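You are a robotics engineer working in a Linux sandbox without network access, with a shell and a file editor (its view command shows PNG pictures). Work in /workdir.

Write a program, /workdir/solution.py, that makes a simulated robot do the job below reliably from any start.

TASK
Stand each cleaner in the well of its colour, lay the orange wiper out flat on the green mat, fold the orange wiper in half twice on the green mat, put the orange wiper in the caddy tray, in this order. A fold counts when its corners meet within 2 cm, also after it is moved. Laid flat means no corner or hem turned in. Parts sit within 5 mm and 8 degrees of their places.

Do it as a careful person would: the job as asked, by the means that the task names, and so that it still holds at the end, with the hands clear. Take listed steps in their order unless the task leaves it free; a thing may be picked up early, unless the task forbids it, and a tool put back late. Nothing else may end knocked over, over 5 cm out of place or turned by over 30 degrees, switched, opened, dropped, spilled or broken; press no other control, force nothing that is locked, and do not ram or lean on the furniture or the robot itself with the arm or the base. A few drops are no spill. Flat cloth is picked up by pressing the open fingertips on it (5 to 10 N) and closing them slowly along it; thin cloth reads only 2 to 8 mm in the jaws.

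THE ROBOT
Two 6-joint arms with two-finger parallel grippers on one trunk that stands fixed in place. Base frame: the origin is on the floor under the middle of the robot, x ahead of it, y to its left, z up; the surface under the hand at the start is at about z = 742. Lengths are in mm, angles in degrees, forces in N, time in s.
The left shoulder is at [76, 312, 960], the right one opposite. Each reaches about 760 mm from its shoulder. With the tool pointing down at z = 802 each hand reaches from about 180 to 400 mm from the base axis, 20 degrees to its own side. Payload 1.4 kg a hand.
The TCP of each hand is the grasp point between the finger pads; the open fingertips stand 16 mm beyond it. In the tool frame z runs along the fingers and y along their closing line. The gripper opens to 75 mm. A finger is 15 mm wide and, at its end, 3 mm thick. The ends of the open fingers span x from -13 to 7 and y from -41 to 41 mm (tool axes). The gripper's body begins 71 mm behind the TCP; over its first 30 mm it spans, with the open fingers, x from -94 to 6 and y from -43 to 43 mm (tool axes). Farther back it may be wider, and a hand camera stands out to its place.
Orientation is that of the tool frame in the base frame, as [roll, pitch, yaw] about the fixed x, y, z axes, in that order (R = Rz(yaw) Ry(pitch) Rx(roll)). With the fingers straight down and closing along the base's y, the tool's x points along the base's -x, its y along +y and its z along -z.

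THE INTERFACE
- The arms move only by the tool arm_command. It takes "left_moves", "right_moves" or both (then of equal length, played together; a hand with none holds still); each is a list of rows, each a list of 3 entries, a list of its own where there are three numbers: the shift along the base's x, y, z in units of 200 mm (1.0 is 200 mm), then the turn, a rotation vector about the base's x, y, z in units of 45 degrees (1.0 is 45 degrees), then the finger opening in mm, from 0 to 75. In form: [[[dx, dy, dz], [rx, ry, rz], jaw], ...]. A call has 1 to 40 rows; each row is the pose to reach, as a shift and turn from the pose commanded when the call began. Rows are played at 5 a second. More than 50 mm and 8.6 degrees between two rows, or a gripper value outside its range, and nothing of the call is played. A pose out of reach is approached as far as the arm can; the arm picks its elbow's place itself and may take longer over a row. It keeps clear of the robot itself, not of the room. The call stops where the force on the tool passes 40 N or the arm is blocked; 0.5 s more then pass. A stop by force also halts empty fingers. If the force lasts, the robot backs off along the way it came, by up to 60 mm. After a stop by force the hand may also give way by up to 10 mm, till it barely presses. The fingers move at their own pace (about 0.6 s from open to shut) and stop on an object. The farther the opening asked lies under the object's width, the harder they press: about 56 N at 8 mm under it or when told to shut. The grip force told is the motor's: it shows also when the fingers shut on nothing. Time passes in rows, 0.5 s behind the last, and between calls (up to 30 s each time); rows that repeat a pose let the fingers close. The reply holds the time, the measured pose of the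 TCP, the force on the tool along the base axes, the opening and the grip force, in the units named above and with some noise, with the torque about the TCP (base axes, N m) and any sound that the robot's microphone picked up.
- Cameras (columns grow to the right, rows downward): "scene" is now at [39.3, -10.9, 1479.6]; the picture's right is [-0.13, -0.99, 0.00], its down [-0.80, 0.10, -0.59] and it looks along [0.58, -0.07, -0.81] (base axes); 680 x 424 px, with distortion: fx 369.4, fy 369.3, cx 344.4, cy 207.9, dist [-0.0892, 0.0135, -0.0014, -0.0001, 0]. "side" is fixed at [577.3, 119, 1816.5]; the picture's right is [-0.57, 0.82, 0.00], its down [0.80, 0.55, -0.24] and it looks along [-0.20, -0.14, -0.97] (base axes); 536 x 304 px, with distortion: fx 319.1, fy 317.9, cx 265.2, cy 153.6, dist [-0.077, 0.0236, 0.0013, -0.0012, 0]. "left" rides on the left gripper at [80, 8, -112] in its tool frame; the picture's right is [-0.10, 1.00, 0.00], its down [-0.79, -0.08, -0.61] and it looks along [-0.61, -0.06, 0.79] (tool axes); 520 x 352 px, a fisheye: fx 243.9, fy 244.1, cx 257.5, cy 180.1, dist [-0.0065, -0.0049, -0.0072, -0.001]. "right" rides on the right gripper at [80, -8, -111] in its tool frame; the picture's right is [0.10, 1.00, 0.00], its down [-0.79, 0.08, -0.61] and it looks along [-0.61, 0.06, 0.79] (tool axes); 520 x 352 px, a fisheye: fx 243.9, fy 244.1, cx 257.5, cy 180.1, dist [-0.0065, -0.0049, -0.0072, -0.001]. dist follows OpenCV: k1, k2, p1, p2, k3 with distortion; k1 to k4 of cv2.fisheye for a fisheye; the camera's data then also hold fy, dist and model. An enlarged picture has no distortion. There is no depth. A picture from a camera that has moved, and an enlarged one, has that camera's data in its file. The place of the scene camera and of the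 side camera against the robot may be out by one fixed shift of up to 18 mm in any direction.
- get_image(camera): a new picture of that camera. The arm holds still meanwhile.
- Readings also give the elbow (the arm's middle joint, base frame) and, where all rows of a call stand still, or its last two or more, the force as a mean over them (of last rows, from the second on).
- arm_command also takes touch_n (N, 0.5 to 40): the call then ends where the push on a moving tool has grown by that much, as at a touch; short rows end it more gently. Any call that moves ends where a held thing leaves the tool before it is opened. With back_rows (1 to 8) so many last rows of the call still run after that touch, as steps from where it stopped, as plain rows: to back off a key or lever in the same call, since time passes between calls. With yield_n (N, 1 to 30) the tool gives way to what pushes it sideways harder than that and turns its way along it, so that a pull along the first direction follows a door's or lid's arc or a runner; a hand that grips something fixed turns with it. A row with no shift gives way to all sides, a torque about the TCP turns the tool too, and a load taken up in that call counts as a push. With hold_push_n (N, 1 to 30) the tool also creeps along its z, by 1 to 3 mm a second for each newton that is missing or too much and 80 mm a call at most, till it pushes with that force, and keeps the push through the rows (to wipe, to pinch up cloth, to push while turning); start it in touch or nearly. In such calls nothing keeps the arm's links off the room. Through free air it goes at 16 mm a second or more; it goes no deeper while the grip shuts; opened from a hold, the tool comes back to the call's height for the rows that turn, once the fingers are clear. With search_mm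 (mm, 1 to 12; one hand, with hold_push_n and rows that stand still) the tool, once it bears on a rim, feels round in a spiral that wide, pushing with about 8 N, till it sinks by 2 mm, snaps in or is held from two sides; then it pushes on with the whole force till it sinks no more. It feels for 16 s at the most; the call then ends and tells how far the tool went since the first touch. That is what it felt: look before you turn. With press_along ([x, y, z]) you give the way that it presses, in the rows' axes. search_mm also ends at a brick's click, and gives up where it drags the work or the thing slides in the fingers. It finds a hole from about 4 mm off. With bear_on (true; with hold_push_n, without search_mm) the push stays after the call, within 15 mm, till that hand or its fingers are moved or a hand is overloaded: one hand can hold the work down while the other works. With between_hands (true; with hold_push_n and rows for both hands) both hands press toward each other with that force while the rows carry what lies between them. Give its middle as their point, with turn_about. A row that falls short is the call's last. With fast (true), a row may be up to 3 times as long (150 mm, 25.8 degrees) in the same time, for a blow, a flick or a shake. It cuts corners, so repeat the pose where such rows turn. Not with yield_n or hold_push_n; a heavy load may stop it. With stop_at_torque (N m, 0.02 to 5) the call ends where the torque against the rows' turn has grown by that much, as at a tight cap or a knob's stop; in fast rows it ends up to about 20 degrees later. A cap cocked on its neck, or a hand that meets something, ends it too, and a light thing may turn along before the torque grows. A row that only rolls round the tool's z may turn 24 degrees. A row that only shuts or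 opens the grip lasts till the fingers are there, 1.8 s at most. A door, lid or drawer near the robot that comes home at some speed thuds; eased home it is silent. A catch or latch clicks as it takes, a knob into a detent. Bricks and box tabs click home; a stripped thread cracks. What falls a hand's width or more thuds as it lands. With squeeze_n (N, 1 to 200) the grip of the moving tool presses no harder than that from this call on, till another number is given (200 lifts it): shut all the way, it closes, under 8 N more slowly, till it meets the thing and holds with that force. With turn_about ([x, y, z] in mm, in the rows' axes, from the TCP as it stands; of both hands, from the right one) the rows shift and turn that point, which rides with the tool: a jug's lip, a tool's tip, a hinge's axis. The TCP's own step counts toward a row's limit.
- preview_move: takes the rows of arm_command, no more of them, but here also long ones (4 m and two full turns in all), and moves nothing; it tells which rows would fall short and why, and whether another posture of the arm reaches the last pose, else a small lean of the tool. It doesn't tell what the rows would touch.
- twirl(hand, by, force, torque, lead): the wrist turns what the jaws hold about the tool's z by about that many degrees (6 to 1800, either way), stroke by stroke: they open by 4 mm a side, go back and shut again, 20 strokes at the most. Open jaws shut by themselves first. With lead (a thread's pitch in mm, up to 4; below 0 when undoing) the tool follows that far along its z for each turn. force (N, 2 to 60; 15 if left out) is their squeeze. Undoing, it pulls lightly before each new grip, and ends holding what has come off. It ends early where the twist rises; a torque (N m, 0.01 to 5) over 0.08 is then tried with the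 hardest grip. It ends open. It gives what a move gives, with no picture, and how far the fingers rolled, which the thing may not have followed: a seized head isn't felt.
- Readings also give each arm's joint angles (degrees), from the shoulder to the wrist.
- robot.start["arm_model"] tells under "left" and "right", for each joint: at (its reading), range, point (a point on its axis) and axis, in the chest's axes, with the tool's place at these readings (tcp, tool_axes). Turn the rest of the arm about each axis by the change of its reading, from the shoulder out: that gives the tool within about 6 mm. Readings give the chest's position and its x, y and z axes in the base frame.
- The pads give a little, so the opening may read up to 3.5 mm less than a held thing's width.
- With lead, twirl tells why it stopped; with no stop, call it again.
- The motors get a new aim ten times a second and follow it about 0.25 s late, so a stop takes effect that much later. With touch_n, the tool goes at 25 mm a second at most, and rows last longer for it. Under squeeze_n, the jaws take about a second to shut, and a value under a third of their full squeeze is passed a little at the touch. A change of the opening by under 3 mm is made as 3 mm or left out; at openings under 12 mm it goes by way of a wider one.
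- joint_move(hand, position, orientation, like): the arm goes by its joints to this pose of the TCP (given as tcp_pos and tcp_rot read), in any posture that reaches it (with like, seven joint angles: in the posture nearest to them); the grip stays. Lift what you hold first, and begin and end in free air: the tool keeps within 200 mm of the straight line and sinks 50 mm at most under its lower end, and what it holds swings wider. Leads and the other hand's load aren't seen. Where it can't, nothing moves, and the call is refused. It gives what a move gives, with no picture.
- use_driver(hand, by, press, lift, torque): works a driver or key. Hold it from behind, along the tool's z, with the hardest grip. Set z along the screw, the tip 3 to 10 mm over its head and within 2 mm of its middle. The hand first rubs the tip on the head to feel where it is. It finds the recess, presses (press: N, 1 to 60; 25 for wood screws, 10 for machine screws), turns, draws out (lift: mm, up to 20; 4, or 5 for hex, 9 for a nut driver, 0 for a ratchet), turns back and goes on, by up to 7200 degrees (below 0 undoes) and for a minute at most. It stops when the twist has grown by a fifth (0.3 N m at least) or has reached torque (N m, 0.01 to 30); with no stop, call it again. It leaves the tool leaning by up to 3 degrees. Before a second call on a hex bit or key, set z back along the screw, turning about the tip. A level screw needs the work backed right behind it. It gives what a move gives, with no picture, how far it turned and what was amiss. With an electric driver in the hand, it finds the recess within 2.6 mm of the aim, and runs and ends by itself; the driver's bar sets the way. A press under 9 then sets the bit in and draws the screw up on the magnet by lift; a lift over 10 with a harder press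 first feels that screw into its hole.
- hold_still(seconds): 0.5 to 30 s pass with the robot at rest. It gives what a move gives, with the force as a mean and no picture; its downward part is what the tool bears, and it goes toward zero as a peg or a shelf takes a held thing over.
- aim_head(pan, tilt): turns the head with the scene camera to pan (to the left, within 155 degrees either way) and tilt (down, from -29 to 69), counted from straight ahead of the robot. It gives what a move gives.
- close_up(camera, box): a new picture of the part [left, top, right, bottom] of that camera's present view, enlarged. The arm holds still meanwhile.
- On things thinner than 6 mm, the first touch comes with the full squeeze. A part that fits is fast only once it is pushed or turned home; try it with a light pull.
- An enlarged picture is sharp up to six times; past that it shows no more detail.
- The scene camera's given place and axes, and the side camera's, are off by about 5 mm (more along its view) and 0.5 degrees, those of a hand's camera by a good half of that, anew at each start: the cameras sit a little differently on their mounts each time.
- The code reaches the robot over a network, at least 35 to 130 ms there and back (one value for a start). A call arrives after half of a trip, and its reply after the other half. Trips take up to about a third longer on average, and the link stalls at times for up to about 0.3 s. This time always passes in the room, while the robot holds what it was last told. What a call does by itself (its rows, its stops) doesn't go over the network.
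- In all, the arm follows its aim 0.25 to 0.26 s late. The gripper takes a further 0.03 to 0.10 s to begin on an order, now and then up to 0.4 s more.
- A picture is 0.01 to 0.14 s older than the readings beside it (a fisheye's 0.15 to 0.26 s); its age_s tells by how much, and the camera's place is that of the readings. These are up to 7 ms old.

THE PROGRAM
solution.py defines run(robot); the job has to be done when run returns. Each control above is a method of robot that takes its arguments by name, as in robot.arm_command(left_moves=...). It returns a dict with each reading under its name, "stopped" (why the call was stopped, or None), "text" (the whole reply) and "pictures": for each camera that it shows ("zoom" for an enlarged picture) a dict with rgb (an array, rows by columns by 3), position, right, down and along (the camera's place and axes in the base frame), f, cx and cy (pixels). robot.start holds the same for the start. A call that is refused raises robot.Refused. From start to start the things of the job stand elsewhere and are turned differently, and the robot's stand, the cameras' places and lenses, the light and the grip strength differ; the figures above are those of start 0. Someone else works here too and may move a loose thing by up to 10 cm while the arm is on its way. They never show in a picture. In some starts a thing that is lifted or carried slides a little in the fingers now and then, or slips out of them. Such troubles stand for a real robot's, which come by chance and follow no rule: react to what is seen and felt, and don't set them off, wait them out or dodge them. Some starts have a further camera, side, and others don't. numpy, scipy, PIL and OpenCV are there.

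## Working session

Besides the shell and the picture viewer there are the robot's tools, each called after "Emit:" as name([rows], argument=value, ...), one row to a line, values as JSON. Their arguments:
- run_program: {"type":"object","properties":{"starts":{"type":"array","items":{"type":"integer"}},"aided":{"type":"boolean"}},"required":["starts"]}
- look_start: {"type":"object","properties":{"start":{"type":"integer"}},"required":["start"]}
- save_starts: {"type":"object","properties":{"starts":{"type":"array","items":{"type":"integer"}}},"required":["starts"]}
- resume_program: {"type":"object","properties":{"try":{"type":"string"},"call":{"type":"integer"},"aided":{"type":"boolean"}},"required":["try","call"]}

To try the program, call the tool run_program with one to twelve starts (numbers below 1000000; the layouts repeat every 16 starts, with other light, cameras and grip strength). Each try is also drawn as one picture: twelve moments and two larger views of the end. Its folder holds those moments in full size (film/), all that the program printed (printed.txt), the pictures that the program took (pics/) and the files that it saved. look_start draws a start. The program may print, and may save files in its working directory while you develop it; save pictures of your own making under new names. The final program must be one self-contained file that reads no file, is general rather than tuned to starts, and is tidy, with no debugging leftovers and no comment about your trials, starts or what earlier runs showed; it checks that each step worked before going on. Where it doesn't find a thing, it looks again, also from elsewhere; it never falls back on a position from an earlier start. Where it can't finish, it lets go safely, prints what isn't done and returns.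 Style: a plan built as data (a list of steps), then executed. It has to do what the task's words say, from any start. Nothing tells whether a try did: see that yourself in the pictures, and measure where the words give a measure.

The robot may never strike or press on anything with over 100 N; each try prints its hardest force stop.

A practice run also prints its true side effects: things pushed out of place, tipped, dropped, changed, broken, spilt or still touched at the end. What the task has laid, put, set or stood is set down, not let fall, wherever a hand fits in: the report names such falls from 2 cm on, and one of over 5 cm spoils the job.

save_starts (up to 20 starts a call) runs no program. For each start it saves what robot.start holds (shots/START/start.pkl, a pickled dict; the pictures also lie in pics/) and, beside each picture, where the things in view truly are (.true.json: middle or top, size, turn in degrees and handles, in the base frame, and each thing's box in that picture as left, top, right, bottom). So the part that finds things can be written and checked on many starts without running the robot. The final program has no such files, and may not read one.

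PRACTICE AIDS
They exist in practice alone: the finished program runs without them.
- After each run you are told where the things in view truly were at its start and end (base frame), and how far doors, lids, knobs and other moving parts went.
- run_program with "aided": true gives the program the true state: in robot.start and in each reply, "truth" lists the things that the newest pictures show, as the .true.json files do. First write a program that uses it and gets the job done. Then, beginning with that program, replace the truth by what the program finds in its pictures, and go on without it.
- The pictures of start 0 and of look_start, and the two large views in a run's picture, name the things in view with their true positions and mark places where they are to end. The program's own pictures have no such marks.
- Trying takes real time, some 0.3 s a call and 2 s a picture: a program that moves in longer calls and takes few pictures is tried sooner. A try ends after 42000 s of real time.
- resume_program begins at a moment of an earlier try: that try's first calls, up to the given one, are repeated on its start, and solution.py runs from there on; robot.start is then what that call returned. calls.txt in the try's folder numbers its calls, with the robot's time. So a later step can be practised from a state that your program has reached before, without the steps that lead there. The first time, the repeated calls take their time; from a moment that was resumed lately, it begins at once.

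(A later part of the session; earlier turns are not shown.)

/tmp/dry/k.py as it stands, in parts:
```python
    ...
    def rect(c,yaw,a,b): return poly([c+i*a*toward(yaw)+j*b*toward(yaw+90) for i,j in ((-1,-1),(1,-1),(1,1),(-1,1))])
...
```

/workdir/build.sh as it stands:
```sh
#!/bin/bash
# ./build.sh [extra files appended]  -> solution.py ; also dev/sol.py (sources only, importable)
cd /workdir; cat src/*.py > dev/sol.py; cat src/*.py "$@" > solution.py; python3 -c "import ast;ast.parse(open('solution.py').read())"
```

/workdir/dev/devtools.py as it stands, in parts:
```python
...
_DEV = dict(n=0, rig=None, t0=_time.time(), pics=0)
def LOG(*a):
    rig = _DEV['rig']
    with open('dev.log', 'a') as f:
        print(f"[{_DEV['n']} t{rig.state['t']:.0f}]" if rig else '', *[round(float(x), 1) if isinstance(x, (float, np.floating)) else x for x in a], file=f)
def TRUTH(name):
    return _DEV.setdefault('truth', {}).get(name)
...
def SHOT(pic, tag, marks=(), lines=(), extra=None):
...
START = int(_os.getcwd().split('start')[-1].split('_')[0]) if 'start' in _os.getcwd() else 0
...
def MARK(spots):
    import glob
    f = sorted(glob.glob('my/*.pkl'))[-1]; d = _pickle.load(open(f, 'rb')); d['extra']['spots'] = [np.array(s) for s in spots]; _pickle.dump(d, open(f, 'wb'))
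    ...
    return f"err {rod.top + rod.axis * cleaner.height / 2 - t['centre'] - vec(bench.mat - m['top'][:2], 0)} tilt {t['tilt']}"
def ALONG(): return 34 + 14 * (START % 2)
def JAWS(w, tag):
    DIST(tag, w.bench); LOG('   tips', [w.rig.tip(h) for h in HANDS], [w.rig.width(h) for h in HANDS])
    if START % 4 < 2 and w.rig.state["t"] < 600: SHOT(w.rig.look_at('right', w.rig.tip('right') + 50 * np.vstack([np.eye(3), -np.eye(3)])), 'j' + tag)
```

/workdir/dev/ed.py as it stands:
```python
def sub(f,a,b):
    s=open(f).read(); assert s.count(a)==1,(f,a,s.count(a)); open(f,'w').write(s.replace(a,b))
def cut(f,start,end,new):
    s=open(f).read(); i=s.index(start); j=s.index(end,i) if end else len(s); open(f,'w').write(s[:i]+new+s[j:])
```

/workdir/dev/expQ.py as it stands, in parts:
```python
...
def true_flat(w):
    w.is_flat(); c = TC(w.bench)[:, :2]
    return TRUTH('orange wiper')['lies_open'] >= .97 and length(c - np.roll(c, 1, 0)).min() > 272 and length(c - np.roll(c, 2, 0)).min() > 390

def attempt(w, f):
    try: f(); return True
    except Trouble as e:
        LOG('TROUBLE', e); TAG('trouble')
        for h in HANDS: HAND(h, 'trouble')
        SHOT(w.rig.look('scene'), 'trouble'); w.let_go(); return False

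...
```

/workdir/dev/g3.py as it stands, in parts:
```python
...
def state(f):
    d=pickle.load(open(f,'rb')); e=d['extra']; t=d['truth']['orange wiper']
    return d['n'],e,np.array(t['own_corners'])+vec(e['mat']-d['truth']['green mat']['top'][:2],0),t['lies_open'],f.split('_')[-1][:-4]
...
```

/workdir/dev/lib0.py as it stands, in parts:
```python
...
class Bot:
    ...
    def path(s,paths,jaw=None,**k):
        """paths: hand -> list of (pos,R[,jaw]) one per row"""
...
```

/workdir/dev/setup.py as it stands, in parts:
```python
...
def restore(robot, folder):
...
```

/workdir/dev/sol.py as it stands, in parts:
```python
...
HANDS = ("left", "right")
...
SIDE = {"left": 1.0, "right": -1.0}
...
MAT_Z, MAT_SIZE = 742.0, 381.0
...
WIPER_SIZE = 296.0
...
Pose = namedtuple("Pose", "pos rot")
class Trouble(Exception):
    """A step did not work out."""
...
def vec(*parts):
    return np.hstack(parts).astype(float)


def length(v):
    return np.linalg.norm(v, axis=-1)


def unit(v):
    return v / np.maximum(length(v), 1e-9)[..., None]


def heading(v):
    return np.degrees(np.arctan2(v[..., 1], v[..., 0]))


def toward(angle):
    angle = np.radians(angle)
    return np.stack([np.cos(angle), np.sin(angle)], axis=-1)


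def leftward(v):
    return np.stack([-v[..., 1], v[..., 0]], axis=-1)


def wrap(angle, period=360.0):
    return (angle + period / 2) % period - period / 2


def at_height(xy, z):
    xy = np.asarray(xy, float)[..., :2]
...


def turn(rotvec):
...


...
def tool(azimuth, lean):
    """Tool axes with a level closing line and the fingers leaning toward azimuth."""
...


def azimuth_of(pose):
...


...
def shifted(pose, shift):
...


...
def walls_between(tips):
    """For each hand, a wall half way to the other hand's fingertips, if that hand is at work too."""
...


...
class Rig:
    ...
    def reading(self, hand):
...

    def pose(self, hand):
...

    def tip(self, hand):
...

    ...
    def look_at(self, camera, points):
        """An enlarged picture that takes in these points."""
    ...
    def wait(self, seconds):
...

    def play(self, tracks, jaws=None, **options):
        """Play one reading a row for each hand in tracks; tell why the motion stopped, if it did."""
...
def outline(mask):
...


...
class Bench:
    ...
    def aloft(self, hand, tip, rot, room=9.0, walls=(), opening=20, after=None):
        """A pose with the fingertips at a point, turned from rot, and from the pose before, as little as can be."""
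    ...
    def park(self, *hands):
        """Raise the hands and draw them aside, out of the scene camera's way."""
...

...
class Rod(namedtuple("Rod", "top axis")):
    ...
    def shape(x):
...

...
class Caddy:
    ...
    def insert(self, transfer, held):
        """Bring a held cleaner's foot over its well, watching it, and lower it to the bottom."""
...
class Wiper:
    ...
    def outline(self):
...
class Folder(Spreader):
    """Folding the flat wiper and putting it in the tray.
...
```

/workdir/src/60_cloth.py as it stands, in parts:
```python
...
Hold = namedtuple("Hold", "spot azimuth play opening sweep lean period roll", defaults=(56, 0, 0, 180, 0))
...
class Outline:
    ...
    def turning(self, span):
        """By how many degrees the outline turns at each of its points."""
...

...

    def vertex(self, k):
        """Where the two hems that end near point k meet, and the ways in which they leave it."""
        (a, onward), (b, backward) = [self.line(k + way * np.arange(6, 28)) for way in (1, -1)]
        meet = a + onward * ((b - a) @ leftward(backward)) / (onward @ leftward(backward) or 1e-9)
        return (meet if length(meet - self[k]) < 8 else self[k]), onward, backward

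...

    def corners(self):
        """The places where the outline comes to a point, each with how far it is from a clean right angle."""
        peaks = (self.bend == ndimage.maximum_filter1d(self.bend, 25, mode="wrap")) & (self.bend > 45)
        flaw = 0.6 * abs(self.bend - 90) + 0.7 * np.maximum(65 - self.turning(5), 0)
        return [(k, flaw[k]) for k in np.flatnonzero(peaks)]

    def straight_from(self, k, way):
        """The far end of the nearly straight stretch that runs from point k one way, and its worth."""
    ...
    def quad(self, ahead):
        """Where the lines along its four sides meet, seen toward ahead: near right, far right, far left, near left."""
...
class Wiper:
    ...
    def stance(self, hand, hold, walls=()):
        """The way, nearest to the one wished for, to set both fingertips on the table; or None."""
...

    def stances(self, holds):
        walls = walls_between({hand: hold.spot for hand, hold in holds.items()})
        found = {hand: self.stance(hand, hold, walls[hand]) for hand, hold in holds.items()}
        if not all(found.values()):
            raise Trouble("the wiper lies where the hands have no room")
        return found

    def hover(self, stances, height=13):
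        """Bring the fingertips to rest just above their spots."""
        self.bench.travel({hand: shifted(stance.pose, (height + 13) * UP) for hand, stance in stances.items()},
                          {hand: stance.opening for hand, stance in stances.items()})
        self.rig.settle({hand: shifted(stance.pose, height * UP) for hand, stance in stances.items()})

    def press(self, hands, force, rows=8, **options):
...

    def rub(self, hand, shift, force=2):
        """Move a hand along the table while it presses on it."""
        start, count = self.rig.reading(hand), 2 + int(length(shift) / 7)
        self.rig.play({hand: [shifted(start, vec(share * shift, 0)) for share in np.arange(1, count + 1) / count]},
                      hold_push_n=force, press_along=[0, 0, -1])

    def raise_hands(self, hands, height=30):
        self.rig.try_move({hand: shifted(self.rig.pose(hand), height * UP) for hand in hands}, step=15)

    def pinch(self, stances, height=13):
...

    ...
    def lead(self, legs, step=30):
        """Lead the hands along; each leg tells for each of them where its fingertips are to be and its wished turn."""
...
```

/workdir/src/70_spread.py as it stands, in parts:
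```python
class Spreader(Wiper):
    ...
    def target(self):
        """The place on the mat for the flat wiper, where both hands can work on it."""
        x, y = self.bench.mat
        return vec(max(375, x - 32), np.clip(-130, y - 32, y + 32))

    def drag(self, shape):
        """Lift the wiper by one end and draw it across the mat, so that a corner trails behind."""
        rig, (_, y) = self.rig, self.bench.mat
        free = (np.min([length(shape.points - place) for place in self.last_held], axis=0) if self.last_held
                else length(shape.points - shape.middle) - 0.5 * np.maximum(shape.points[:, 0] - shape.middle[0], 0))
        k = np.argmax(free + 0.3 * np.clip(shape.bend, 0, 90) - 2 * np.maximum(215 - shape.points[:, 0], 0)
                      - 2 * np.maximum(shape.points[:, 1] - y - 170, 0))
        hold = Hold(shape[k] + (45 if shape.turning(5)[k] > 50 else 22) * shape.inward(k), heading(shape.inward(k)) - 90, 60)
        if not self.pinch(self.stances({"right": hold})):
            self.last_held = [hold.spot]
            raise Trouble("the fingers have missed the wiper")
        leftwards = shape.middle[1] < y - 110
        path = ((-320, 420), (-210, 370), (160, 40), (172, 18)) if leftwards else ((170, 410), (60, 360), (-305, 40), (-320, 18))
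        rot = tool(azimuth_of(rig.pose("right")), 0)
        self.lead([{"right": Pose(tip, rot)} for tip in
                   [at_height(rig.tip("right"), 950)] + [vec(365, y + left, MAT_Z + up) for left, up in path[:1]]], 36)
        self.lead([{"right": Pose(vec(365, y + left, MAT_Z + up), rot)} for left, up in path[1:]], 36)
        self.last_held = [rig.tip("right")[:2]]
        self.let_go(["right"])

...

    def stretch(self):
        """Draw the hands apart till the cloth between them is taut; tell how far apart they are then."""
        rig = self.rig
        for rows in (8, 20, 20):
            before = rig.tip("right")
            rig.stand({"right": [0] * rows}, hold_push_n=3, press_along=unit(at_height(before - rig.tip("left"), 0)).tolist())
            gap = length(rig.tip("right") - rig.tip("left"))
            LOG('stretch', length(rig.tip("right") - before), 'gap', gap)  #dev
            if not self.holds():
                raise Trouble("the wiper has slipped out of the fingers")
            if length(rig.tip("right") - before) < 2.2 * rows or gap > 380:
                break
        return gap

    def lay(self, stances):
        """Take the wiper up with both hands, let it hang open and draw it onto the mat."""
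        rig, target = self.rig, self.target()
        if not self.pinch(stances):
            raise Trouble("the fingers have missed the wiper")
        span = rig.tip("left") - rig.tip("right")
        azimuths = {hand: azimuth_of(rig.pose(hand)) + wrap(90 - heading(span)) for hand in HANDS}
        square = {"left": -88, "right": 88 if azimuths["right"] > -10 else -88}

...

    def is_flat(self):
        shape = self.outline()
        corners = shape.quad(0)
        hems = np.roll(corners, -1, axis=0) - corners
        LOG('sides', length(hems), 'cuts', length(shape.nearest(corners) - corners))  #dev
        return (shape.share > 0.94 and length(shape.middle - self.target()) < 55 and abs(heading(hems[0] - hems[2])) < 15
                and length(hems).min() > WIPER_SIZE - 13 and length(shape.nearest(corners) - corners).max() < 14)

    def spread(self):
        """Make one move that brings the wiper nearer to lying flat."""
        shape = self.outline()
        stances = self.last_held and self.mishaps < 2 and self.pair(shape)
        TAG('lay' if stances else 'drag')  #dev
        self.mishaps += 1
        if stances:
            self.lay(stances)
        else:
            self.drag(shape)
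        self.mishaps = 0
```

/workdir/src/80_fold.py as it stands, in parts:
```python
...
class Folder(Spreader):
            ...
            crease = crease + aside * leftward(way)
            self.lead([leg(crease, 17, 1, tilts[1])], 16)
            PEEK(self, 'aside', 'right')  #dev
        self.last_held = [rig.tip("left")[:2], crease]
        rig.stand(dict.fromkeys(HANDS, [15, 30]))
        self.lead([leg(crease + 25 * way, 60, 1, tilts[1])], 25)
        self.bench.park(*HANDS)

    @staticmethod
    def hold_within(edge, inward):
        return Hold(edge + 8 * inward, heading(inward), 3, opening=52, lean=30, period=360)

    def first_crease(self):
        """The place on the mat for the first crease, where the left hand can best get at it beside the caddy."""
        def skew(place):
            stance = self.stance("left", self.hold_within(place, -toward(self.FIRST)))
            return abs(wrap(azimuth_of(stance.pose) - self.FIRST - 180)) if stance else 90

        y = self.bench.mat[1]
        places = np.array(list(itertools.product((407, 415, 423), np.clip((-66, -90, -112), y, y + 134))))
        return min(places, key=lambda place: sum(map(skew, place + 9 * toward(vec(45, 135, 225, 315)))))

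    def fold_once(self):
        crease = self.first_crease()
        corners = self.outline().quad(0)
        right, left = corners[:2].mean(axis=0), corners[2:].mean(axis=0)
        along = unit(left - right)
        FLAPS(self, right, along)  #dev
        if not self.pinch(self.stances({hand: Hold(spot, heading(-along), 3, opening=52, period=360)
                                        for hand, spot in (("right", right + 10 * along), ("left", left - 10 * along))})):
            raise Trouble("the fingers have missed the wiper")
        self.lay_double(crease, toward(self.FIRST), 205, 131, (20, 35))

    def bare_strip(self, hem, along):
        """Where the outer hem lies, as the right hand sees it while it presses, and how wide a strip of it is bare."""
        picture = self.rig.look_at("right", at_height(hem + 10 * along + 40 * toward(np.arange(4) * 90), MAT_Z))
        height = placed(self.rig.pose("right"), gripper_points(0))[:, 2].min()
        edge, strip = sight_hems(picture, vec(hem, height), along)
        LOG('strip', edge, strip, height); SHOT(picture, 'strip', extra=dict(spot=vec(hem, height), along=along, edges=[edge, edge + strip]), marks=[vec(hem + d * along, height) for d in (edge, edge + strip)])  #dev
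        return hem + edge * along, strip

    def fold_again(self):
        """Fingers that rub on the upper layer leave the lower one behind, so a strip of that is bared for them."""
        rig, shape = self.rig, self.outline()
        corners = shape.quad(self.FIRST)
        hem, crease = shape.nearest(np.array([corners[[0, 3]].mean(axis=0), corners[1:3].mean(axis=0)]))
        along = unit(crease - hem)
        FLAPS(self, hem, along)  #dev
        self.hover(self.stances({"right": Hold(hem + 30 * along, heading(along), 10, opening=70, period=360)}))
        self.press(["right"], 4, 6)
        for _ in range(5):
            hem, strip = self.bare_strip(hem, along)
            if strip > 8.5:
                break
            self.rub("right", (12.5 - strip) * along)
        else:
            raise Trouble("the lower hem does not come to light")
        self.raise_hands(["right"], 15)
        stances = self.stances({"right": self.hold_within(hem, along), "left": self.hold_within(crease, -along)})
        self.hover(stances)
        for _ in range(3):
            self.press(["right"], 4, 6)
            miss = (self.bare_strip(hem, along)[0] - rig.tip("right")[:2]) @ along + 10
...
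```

```bash
cd /workdir && mkdir -p old && cp -r src old/src_049 && cat dev/ed.py && python - <<'E'
import sys; sys.path.insert(0,'dev')
from ed import *
f='src/70_spread.py'
cut(f,'    @staticmethod\n    def hold_at','    def stretch','''    @staticmethod
    def hold_at(shape, k, along, inward):
        """A hold behind the end k of a hem, or None. A pinch any nearer to the hem would leave it curled."""
        for depth, aside in itertools.product((DEPTH(), 40), range(14 * (shape.bend[k] > 45), 70, 4)):
            spot = shape[k] + aside * along + depth * inward
            if min(shape.depth(spot + side * 26 * inward) for side in (-1, 0, 1)) > 10:
                return Hold(spot, heading(along), 10 if shape.share > 0.62 else 25, 52)
        return None

    def hems(self, shape):
        """Stretches of the outline that may be one hem, as first point, last point and way; the likeliest first."""
        def freedom(k):
            return min([240] + [length(shape[k] - place) for place in self.last_held])

        found = []
        for (k, flaw), way in itertools.product(shape.corners(), (1, -1)):
            end, worth = shape.straight_from(k, way)
            skew = abs(wrap(heading(shape[end] - shape[k]) - 90, 180))
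            found.append((0.3 * worth + 0.22 * freedom(k) + 0.12 * freedom(end) - flaw - 0.15 * skew, k, end, way))
        if shape.share > 0.62:
            corners = shape.quad(0)
            ends = np.argmin(length(shape.points - corners[:, None]), axis=1)
            sides = np.roll(corners, -1, axis=0) - corners
            for k, end, side, opposite in zip(ends, np.roll(ends, -1), sides, np.roll(sides, 2, axis=0)):
                found.append((length(side - opposite) / 2 - 0.1 * abs(wrap(heading(side) - 90, 180))
                              + 0.5 * min(max(freedom(k), freedom(end)), 180), k, end, 1))
        return [hem for score, *hem in sorted(found, reverse=True) if score > 60]

    def pair(self, shape):
        """Stances at both ends of a hem, and 1 or -1 as it will lie beyond the hands or this side of them; or None."""
        for k, end, way in self.hems(shape):
            along = unit(shape[end] - shape[k])
            inward = way * leftward(along)
            holds = [self.hold_at(shape, k, along, inward), self.hold_at(shape, end, -along, inward)]
            if all(holds):
                holds.sort(key=lambda hold: -hold.spot @ toward(115))
                span = holds[0].spot - holds[1].spot
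                if length(span) > 95:
                    with contextlib.suppress(Trouble):
                        LOG('PAIR', span); MARK([h.spot for h in holds])  #dev
                        return self.stances(dict(zip(HANDS, holds))), np.sign(leftward(span) @ inward)
        return None

''')
cut(f,'    def lay(self, stances):','    def is_flat','''    def lay(self, stances, way):
        """Take the wiper up with both hands, let it hang open and draw it onto the mat, outward or inward by way."""
        rig, target = self.rig, self.target()
        if not self.pinch(stances):
            raise Trouble("the fingers have missed the wiper")
        span = rig.tip("left") - rig.tip("right")
        azimuths = {hand: azimuth_of(rig.pose(hand)) + wrap(90 - heading(span)) for hand in HANDS}
        square = {"left": -88, "right": 88 if azimuths["right"] > -10 else -88}
        azimuths = {hand: square[hand] + np.clip(wrap(azimuths[hand] - 90, 180), -20, 20) for hand in HANDS}

        def leg(x, height, tilt=0):
            y = target[1] + max(100 - gap / 2, 0)
            return {hand: Pose(vec(x, y + SIDE[hand] * gap / 2, MAT_Z + height),
                               turn([0, -way * tilt, 0]) @ tool(azimuths[hand], 0)) for hand in HANDS}

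        def drop():
            return np.hypot(WIPER_SIZE - DEPTH() - 26, max(260 - gap, 0))

        gap, start = length(span) - 3, 215 if way > 0 else 620
        self.lead([{hand: Pose(at_height(rig.tip(hand), MAT_Z + 120), tool(azimuth_of(rig.pose(hand)), 0)) for hand in HANDS},
                   leg(390, drop() + 40)], 36)
        if gap < WIPER_SIZE - 42:
            gap = self.stretch() - 5
        JAWS(self, 'hang')  #dev
        end = 500 if way > 0 else target[0] - WIPER_SIZE / 2 + DEPTH() + 36
        self.lead([leg(start, drop() + 15)], 25)
        rig.wait(0.8)
        self.lead([leg(start + 50 * way, drop() - 12), leg(end - 20 * way, DEPTH() - 16, 30)], 26)
        JAWS(self, 'low')  #dev
        self.lead([leg(end - 35 * way, 12, 30), leg(end, 9)], 12)
        JAWS(self, 'down')  #dev
        self.last_held = [rig.tip(hand)[:2] for hand in HANDS]
        self.press(HANDS, 3, 5)
        self.rub(HANDS, vec(36 * way, 0), 3, 56)
        JAWS(self, 'free')  #dev
        self.raise_hands(HANDS)
        self.bench.park(*HANDS)

''')
sub(f,'self.lay(stances)','self.lay(*stances)')
sub(f,'vec(max(375, x - 32), np.clip(-130, y - 32, y + 32))','vec(max(375, x - 20), np.clip(-130, y - 25, y + 25))')
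sub(f,'(45 if shape.turning(5)[k] > 50 else 22)','min(60 if shape.turning(5)[k] > 50 else 42, shape.across(k) / 2)')
f='src/60_cloth.py'
cut(f,'    def vertex(self, k):','    def corners(self):','''    def depth(self, place):
        """How far inside the outline a place lies."""
        return cv2.pointPolygonTest(np.float32(self.points), place.tolist(), True)

    def across(self, k):
        """How wide the wiper is, straight in from point k."""
        return next(width for width in itertools.count(20, 6) if self.depth(self[k] + width * self.inward(k)) < 0)

''')
cut(f,'    def stances(self, holds):','    def hover(','''    def stances(self, holds):
        walls, found, limbs = walls_between({hand: hold.spot for hand, hold in holds.items()}), {}, []
        for hand in sorted(holds, key=lambda hand: -holds[hand].spot[0]):
            found[hand] = self.stance(hand, holds[hand], walls[hand] + limbs)
            if not found[hand]:
                raise Trouble("the wiper lies where the hands have no room")
            limbs = self.rig.arms[hand].limbs(found[hand].pose)
        return found

''')
cut(f,'    def rub(self, hand','    def raise_hands','''    def rub(self, hands, shift, force=2, opening=None):
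        """Move the hands along the table while they press on it."""
        rig, shares = self.rig, np.linspace(0, 1, 3 + int(length(shift) / 6))[1:]
        rig.play({hand: [shifted(rig.reading(hand), vec(share * shift, 0)) for share in shares] for hand in hands},
                 opening and dict.fromkeys(hands, shares * opening), hold_push_n=force, press_along=[0, 0, -1])

''')
s=open('src/80_fold.py').read().replace('self.rub("right"','self.rub(["right"]'); open('src/80_fold.py','w').write(s)
sub('dev/devtools.py','def ALONG(): return 34 + 14 * (START % 2)','def DEPTH(): return 63')
sub('dev/devtools.py','''    if START % 4 < 2 and w.rig.state["t"] < 600: SHOT(w.rig.look_at('right', w.rig.tip('right') + 50 * np.vstack([np.eye(3), -np.eye(3)])), 'j' + tag)''','''    if _DEV.get('jaws'): SHOT(w.rig.look_at('right', w.rig.tip('right') + 80 * np.vstack([np.eye(3), -np.eye(3)])), 'j' + tag)''')
sub('/tmp/dry/k.py','sp.lay(sp.pair(flat)))),',"sp.lay(*sp.pair(flat)))),('lay2',flat,lambda:(setattr(sp,'last_held',[flat.middle+[140,140],flat.middle+[140,-140]]),sp.lay(*sp.pair(flat)))),('lay3',slim,lambda:sp.lay(*sp.pair(slim))),")
sub('/tmp/dry/k.py','flat=rect(','slim=rect(sp.target(),0,146,110); flat=rect(')
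E
cat dev/expR.py dev/last.sh; ./build.sh dev/devtools.py dev/setup.py dev/expQ.py && cd /tmp/dry && python k.py drag lay lay2 lay3; grep PAIR dev.log
```

```text
def sub(f,a,b):
    s=open(f).read(); assert s.count(a)==1,(f,a,s.count(a)); open(f,'w').write(s.replace(a,b))
def cut(f,start,end,new):
    s=open(f).read(); i=s.index(start); j=s.index(end,i) if end else len(s); open(f,'w').write(s[:i]+new+s[j:])

def slow_nip(self, stances):
    rig = self.rig; self.press(stances, FORCE, 7)
    for a, b in ((52, 52), (52, 40), (40, 28), (28, 16), (16, 7), (0, 0)):
        rig.stand({h: np.linspace(a, b, 3) for h in stances}, hold_push_n=FORCE, press_along=[0, 0, -1]); HAND('right')
        SHOT(rig.look_at('right', rig.tip('right') + 45 * np.vstack([np.eye(3), -np.eye(3)])), f'w{b}')
    self.raise_hands(stances); LOG('NIP', [rig.width(hand) for hand in stances])
    return self.holds(stances)

def run2(robot):
    rig, bench, _ = restore(robot, '/workdir/runs/042_start%d' % START); w = Folder(bench)
    if SLOW: Folder.nip = slow_nip
    if SKEW:
        plain = Folder.hold_within
        Folder.hold_within = staticmethod(lambda edge, inward: plain(edge, inward) if inward[1] > 0 else plain(edge + 2 * inward, inward)._replace(azimuth=heading(inward) + SKEW))
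    w.fold_again(); inspect(w, w.SECOND, 'quarter')
#!/bin/bash
cd /workdir; R=$(ls -d runs/* | tail -1); echo $R; cut -c1-150 $R/dev.log | grep -v "flaps\|== look"; rm -f v/m.png; python mont.py v/m.png ${1:-4} ${2:-0.6} $(ls $R/my/*.jpg | grep -v "${3:-look}")
(360, -95)
   drag 22 s room/clear/gap/limb/tilt [  9   6  99  99 -42]     
   lay 35 s room/clear/gap/limb/tilt [-12  25  66  14 -30] l[519  22 774]    
   lay2 36 s room/clear/gap/limb/tilt [ 10  27  66   8 -42]     
   lay3 38 s room/clear/gap/limb/tilt [-12  25  40  15 -30] l[518  21 773]    
(410, -245)
   drag 21 s room/clear/gap/limb/tilt [ 10   6  99  99 -35]     
   lay 37 s room/clear/gap/limb/tilt [-12  -6  61  38 -30] l[524 -78 774] l[518 -86 750]   
   lay2 36 s room/clear/gap/limb/tilt [ 10  31  66  28 -58]     l[619 -90 963]
   lay3 39 s room/clear/gap/limb/tilt [-12  -6  41  -4 -30] l[524 -79 774] l[518 -86 750]  l[ 259 -173  793] 
(360, -245)
   drag 21 s room/clear/gap/limb/tilt [ 10   6  99  99 -35]     
   lay 38 s room/clear/gap/limb/tilt [-12   3  59  21 -30] l[528 -82 774]    
   lay2 36 s room/clear/gap/limb/tilt [ 10  17  66  27 -58]     l[619 -90 963]
   lay3 40 s room/clear/gap/limb/tilt [-12  -3  53   8 -50] l[526 -90 750] l[532 -86 750]   
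(360, -45)
   drag 22 s room/clear/gap/limb/tilt [  9   6  99  99 -50]     
   lay 35 s room/clear/gap/limb/tilt [-12  28  67  13 -30] l[515  72 773]    
   lay2 36 s room/clear/gap/limb/tilt [ 10  30  68   8 -35]     
   lay3 39 s room/clear/gap/limb/tilt [  8  28  39  13 -42]     
(410, -95)
   drag 22 s room/clear/gap/limb/tilt [  9   6  99  99 -42]     
   lay 35 s room/clear/gap/limb/tilt [-12  25  66  13 -30] l[519  22 774]    
   lay2 36 s room/clear/gap/limb/tilt [  9  32  66  10 -42]     
   lay3 39 s room/clear/gap/limb/tilt [  9  27  36  10 -50]     
[12 t27] PAIR [  0.3 263. ]
[28 t62] PAIR [  0.3 262.7]
[44 t98] PAIR [-261.8   -0. ]
[73 t24] PAIR [  0.3 263. ]
[89 t60] PAIR [  0.3 262.7]
[105 t96] PAIR [-261.8    0.3]
[105 t96] PAIR [-261.8   -0. ]
[134 t24] PAIR [  0.3 263. ]
[152 t62] PAIR [  0.3 262.7]
[168 t98] PAIR [-261.8    0.3]
[168 t98] PAIR [-261.8   -0. ]
[197 t27] PAIR [  0.3 263. ]
[213 t62] PAIR [  0.3 262.7]
[229 t98] PAIR [-261.8    0.3]
[258 t27] PAIR [  0.3 263. ]
[274 t62] PAIR [  0.3 262.7]
[290 t98] PAIR [-261.8    0.3]
```

```bash
cd /workdir && python - <<'E'
import sys; sys.path.insert(0,'dev')
from ed import *
f='src/70_spread.py'
sub(f,'end = 500 if','end = 475 if')
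sub(f,'''        self.lead([leg(end - 35 * way, 12, 30), leg(end, 9)], 12)
''','''        last = {hand: Pose(tip, self.bench.aloft(hand, tip + [36 * way, 0, 20], rot, 4, opening=56).rot)
                for hand, (tip, rot) in leg(end, 9).items()}
        self.lead([leg(end - 35 * way, 12, 30), last], 12)
''')
E
cat > dev/expR.py <<'E'

def run2(robot):
    rig, bench, _ = restore(robot, '/workdir/runs/049_start%d' % START); w = Folder(bench); _DEV['jaws'] = 1
    m = w.outline().middle; w.last_held = [m + [-140, 120], m + [-140, -120]]
    for _ in range(2): w.spread(); w.is_flat()
E
./build.sh dev/devtools.py dev/setup.py dev/expQ.py dev/expR.py && cd /tmp/dry && python k.py lay; grep -h "== lay\|== half\|FLAT" /workdir/runs/049_start{22,30}/dev.log | cut -c1-150 | head -20
```

```text
(360, -95)
   lay 35 s room/clear/gap/limb/tilt [  7  27  68  13 -30]     
(410, -245)
   lay 37 s room/clear/gap/limb/tilt [  9  12  61  34 -30]     
(360, -245)
   lay 38 s room/clear/gap/limb/tilt [-12   2  61  29 -31] l[504 -83 774] l[471 -89 751]   
(360, -45)
   lay 35 s room/clear/gap/limb/tilt [  9  28  67  13 -30]     
(410, -95)
   lay 35 s room/clear/gap/limb/tilt [  7  26  68  13 -30]     
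[194 t347] == lay 0.878 C [[540, -21, 743], [254, -6, 762], [226, -228, 743], [501, -306, 748]] d [287, 224, 285, 287, 376, 388] top 766.0 open 0.89
[211 t392] == lay 0.908 C [[218, 0, 765], [487, 40, 746], [529, -248, 748], [237, -261, 754]] d [272, 291, 292, 261, 398, 391] top 771.0 open 0.92
[230 t440] == lay 0.951 C [[517, 37, 748], [240, 7, 760], [253, -272, 759], [537, -250, 743]] d [278, 279, 285, 287, 406, 393] top 763.0 open 0.96
[248 t484] == lay 0.963 C [[254, 12, 757], [537, 7, 751], [528, -289, 743], [253, -257, 762]] d [283, 296, 277, 269, 407, 387] top 762.0 open 0.97
[264 t525] == lay 0.970 C [[508, 43, 747], [234, 12, 748], [250, -271, 758], [534, -245, 743]] d [275, 283, 285, 289, 406, 395] top 759.0 open 0.98
[264 t525] FLAT
[285 t571] == half 0.492 C [[228, -144, 751], [232, -141, 760], [503, -230, 770], [496, -208, 751]] d [10, 285, 29, 275, 288, 272] top 770.0 open 0.5
[397 t818] == lay 0.415 C [[460, -125, 744], [299, -28, 751], [381, -58, 748], [260, -264, 743]] d [188, 87, 238, 243, 103, 239] top 779.0 open 0.44
[417 t868] == lay 0.912 C [[252, 2, 756], [538, 3, 753], [537, -272, 750], [276, -260, 753]] d [286, 275, 261, 263, 395, 371] top 764.0 open 0.93
[433 t915] == lay 0.900 C [[542, -7, 747], [257, 4, 756], [248, -266, 756], [506, -267, 743]] d [285, 270, 258, 262, 391, 368] top 760.0 open 0.91
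[451 t964] == lay 0.949 C [[256, 3, 761], [533, 3, 754], [534, -290, 748], [254, -262, 760]] d [277, 293, 281, 265, 404, 384] top 761.0 open 0.95
[200 t337] == lay 0.661 C [[269, -134, 744], [268, 3, 756], [524, -33, 743], [496, -296, 759]] d [137, 258, 264, 279, 274, 376] top 769.0 open 0.67
[217 t378] == lay 0.934 C [[546, -255, 743], [542, 41, 743], [253, 15, 743], [254, -252, 750]] d [296, 290, 267, 292, 398, 410] top 761.0 open 0.96
[235 t423] == lay 0.940 C [[271, -259, 762], [283, 25, 751], [571, 8, 744], [551, -280, 743]] d [284, 288, 288, 281, 402, 406] top 762.0 open 0.96
[252 t469] == lay 0.956 C [[549, -289, 743], [552, 2, 743], [279, 29, 743], [261, -262, 753]] d [291, 274, 291, 289, 417, 393] top 757.0 open 0.98
[252 t469] FLAT
[272 t512] == half 0.490 C [[517, -232, 743], [231, -150, 745], [226, -149, 747], [506, -236, 755]] d [297, 5, 293, 16, 302, 288] top 765.0 open 0.5
[356 t660] == lay 0.372 C [[423, 20, 750], [358, -217, 746], [336, -244, 743], [407, 23, 750]] d [245, 34, 276, 16, 278, 244] top 782.0 open 0.4
[375 t713] == lay 0.486 C [[279, 15, 744], [310, -209, 765], [267, -279, 743], [267, 9, 743]] d [227, 85, 288, 13, 294, 223] top 765.0 open 0.5
[392 t754] == lay 0.517 C [[389, 30, 743], [353, -243, 746], [397, -275, 745], [426, 16, 745]] d [275, 54, 292, 39, 305, 269] top 766.0 open 0.53
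```

```bash
cd /workdir && sed -i 's/def DEPTH(): return 63/def DEPTH(): return 63 - 19 * (START % 3 == 0)/' dev/devtools.py && cat > dev/expS.py <<'E'

def cloth(bench, until):
    w = Folder(bench); rig = w.rig; good = 0; until -= 230
    while rig.state['t'] < until and good < 3:
        attempt(w, w.spread); _DEV['jaws'] = TRUTH('orange wiper')['lies_open'] >= .5
        if true_flat(w): LOG('FLAT'); good += 1
E
./build.sh dev/devtools.py dev/setup.py dev/expQ.py dev/expS.py
```

```text
(no output)
```

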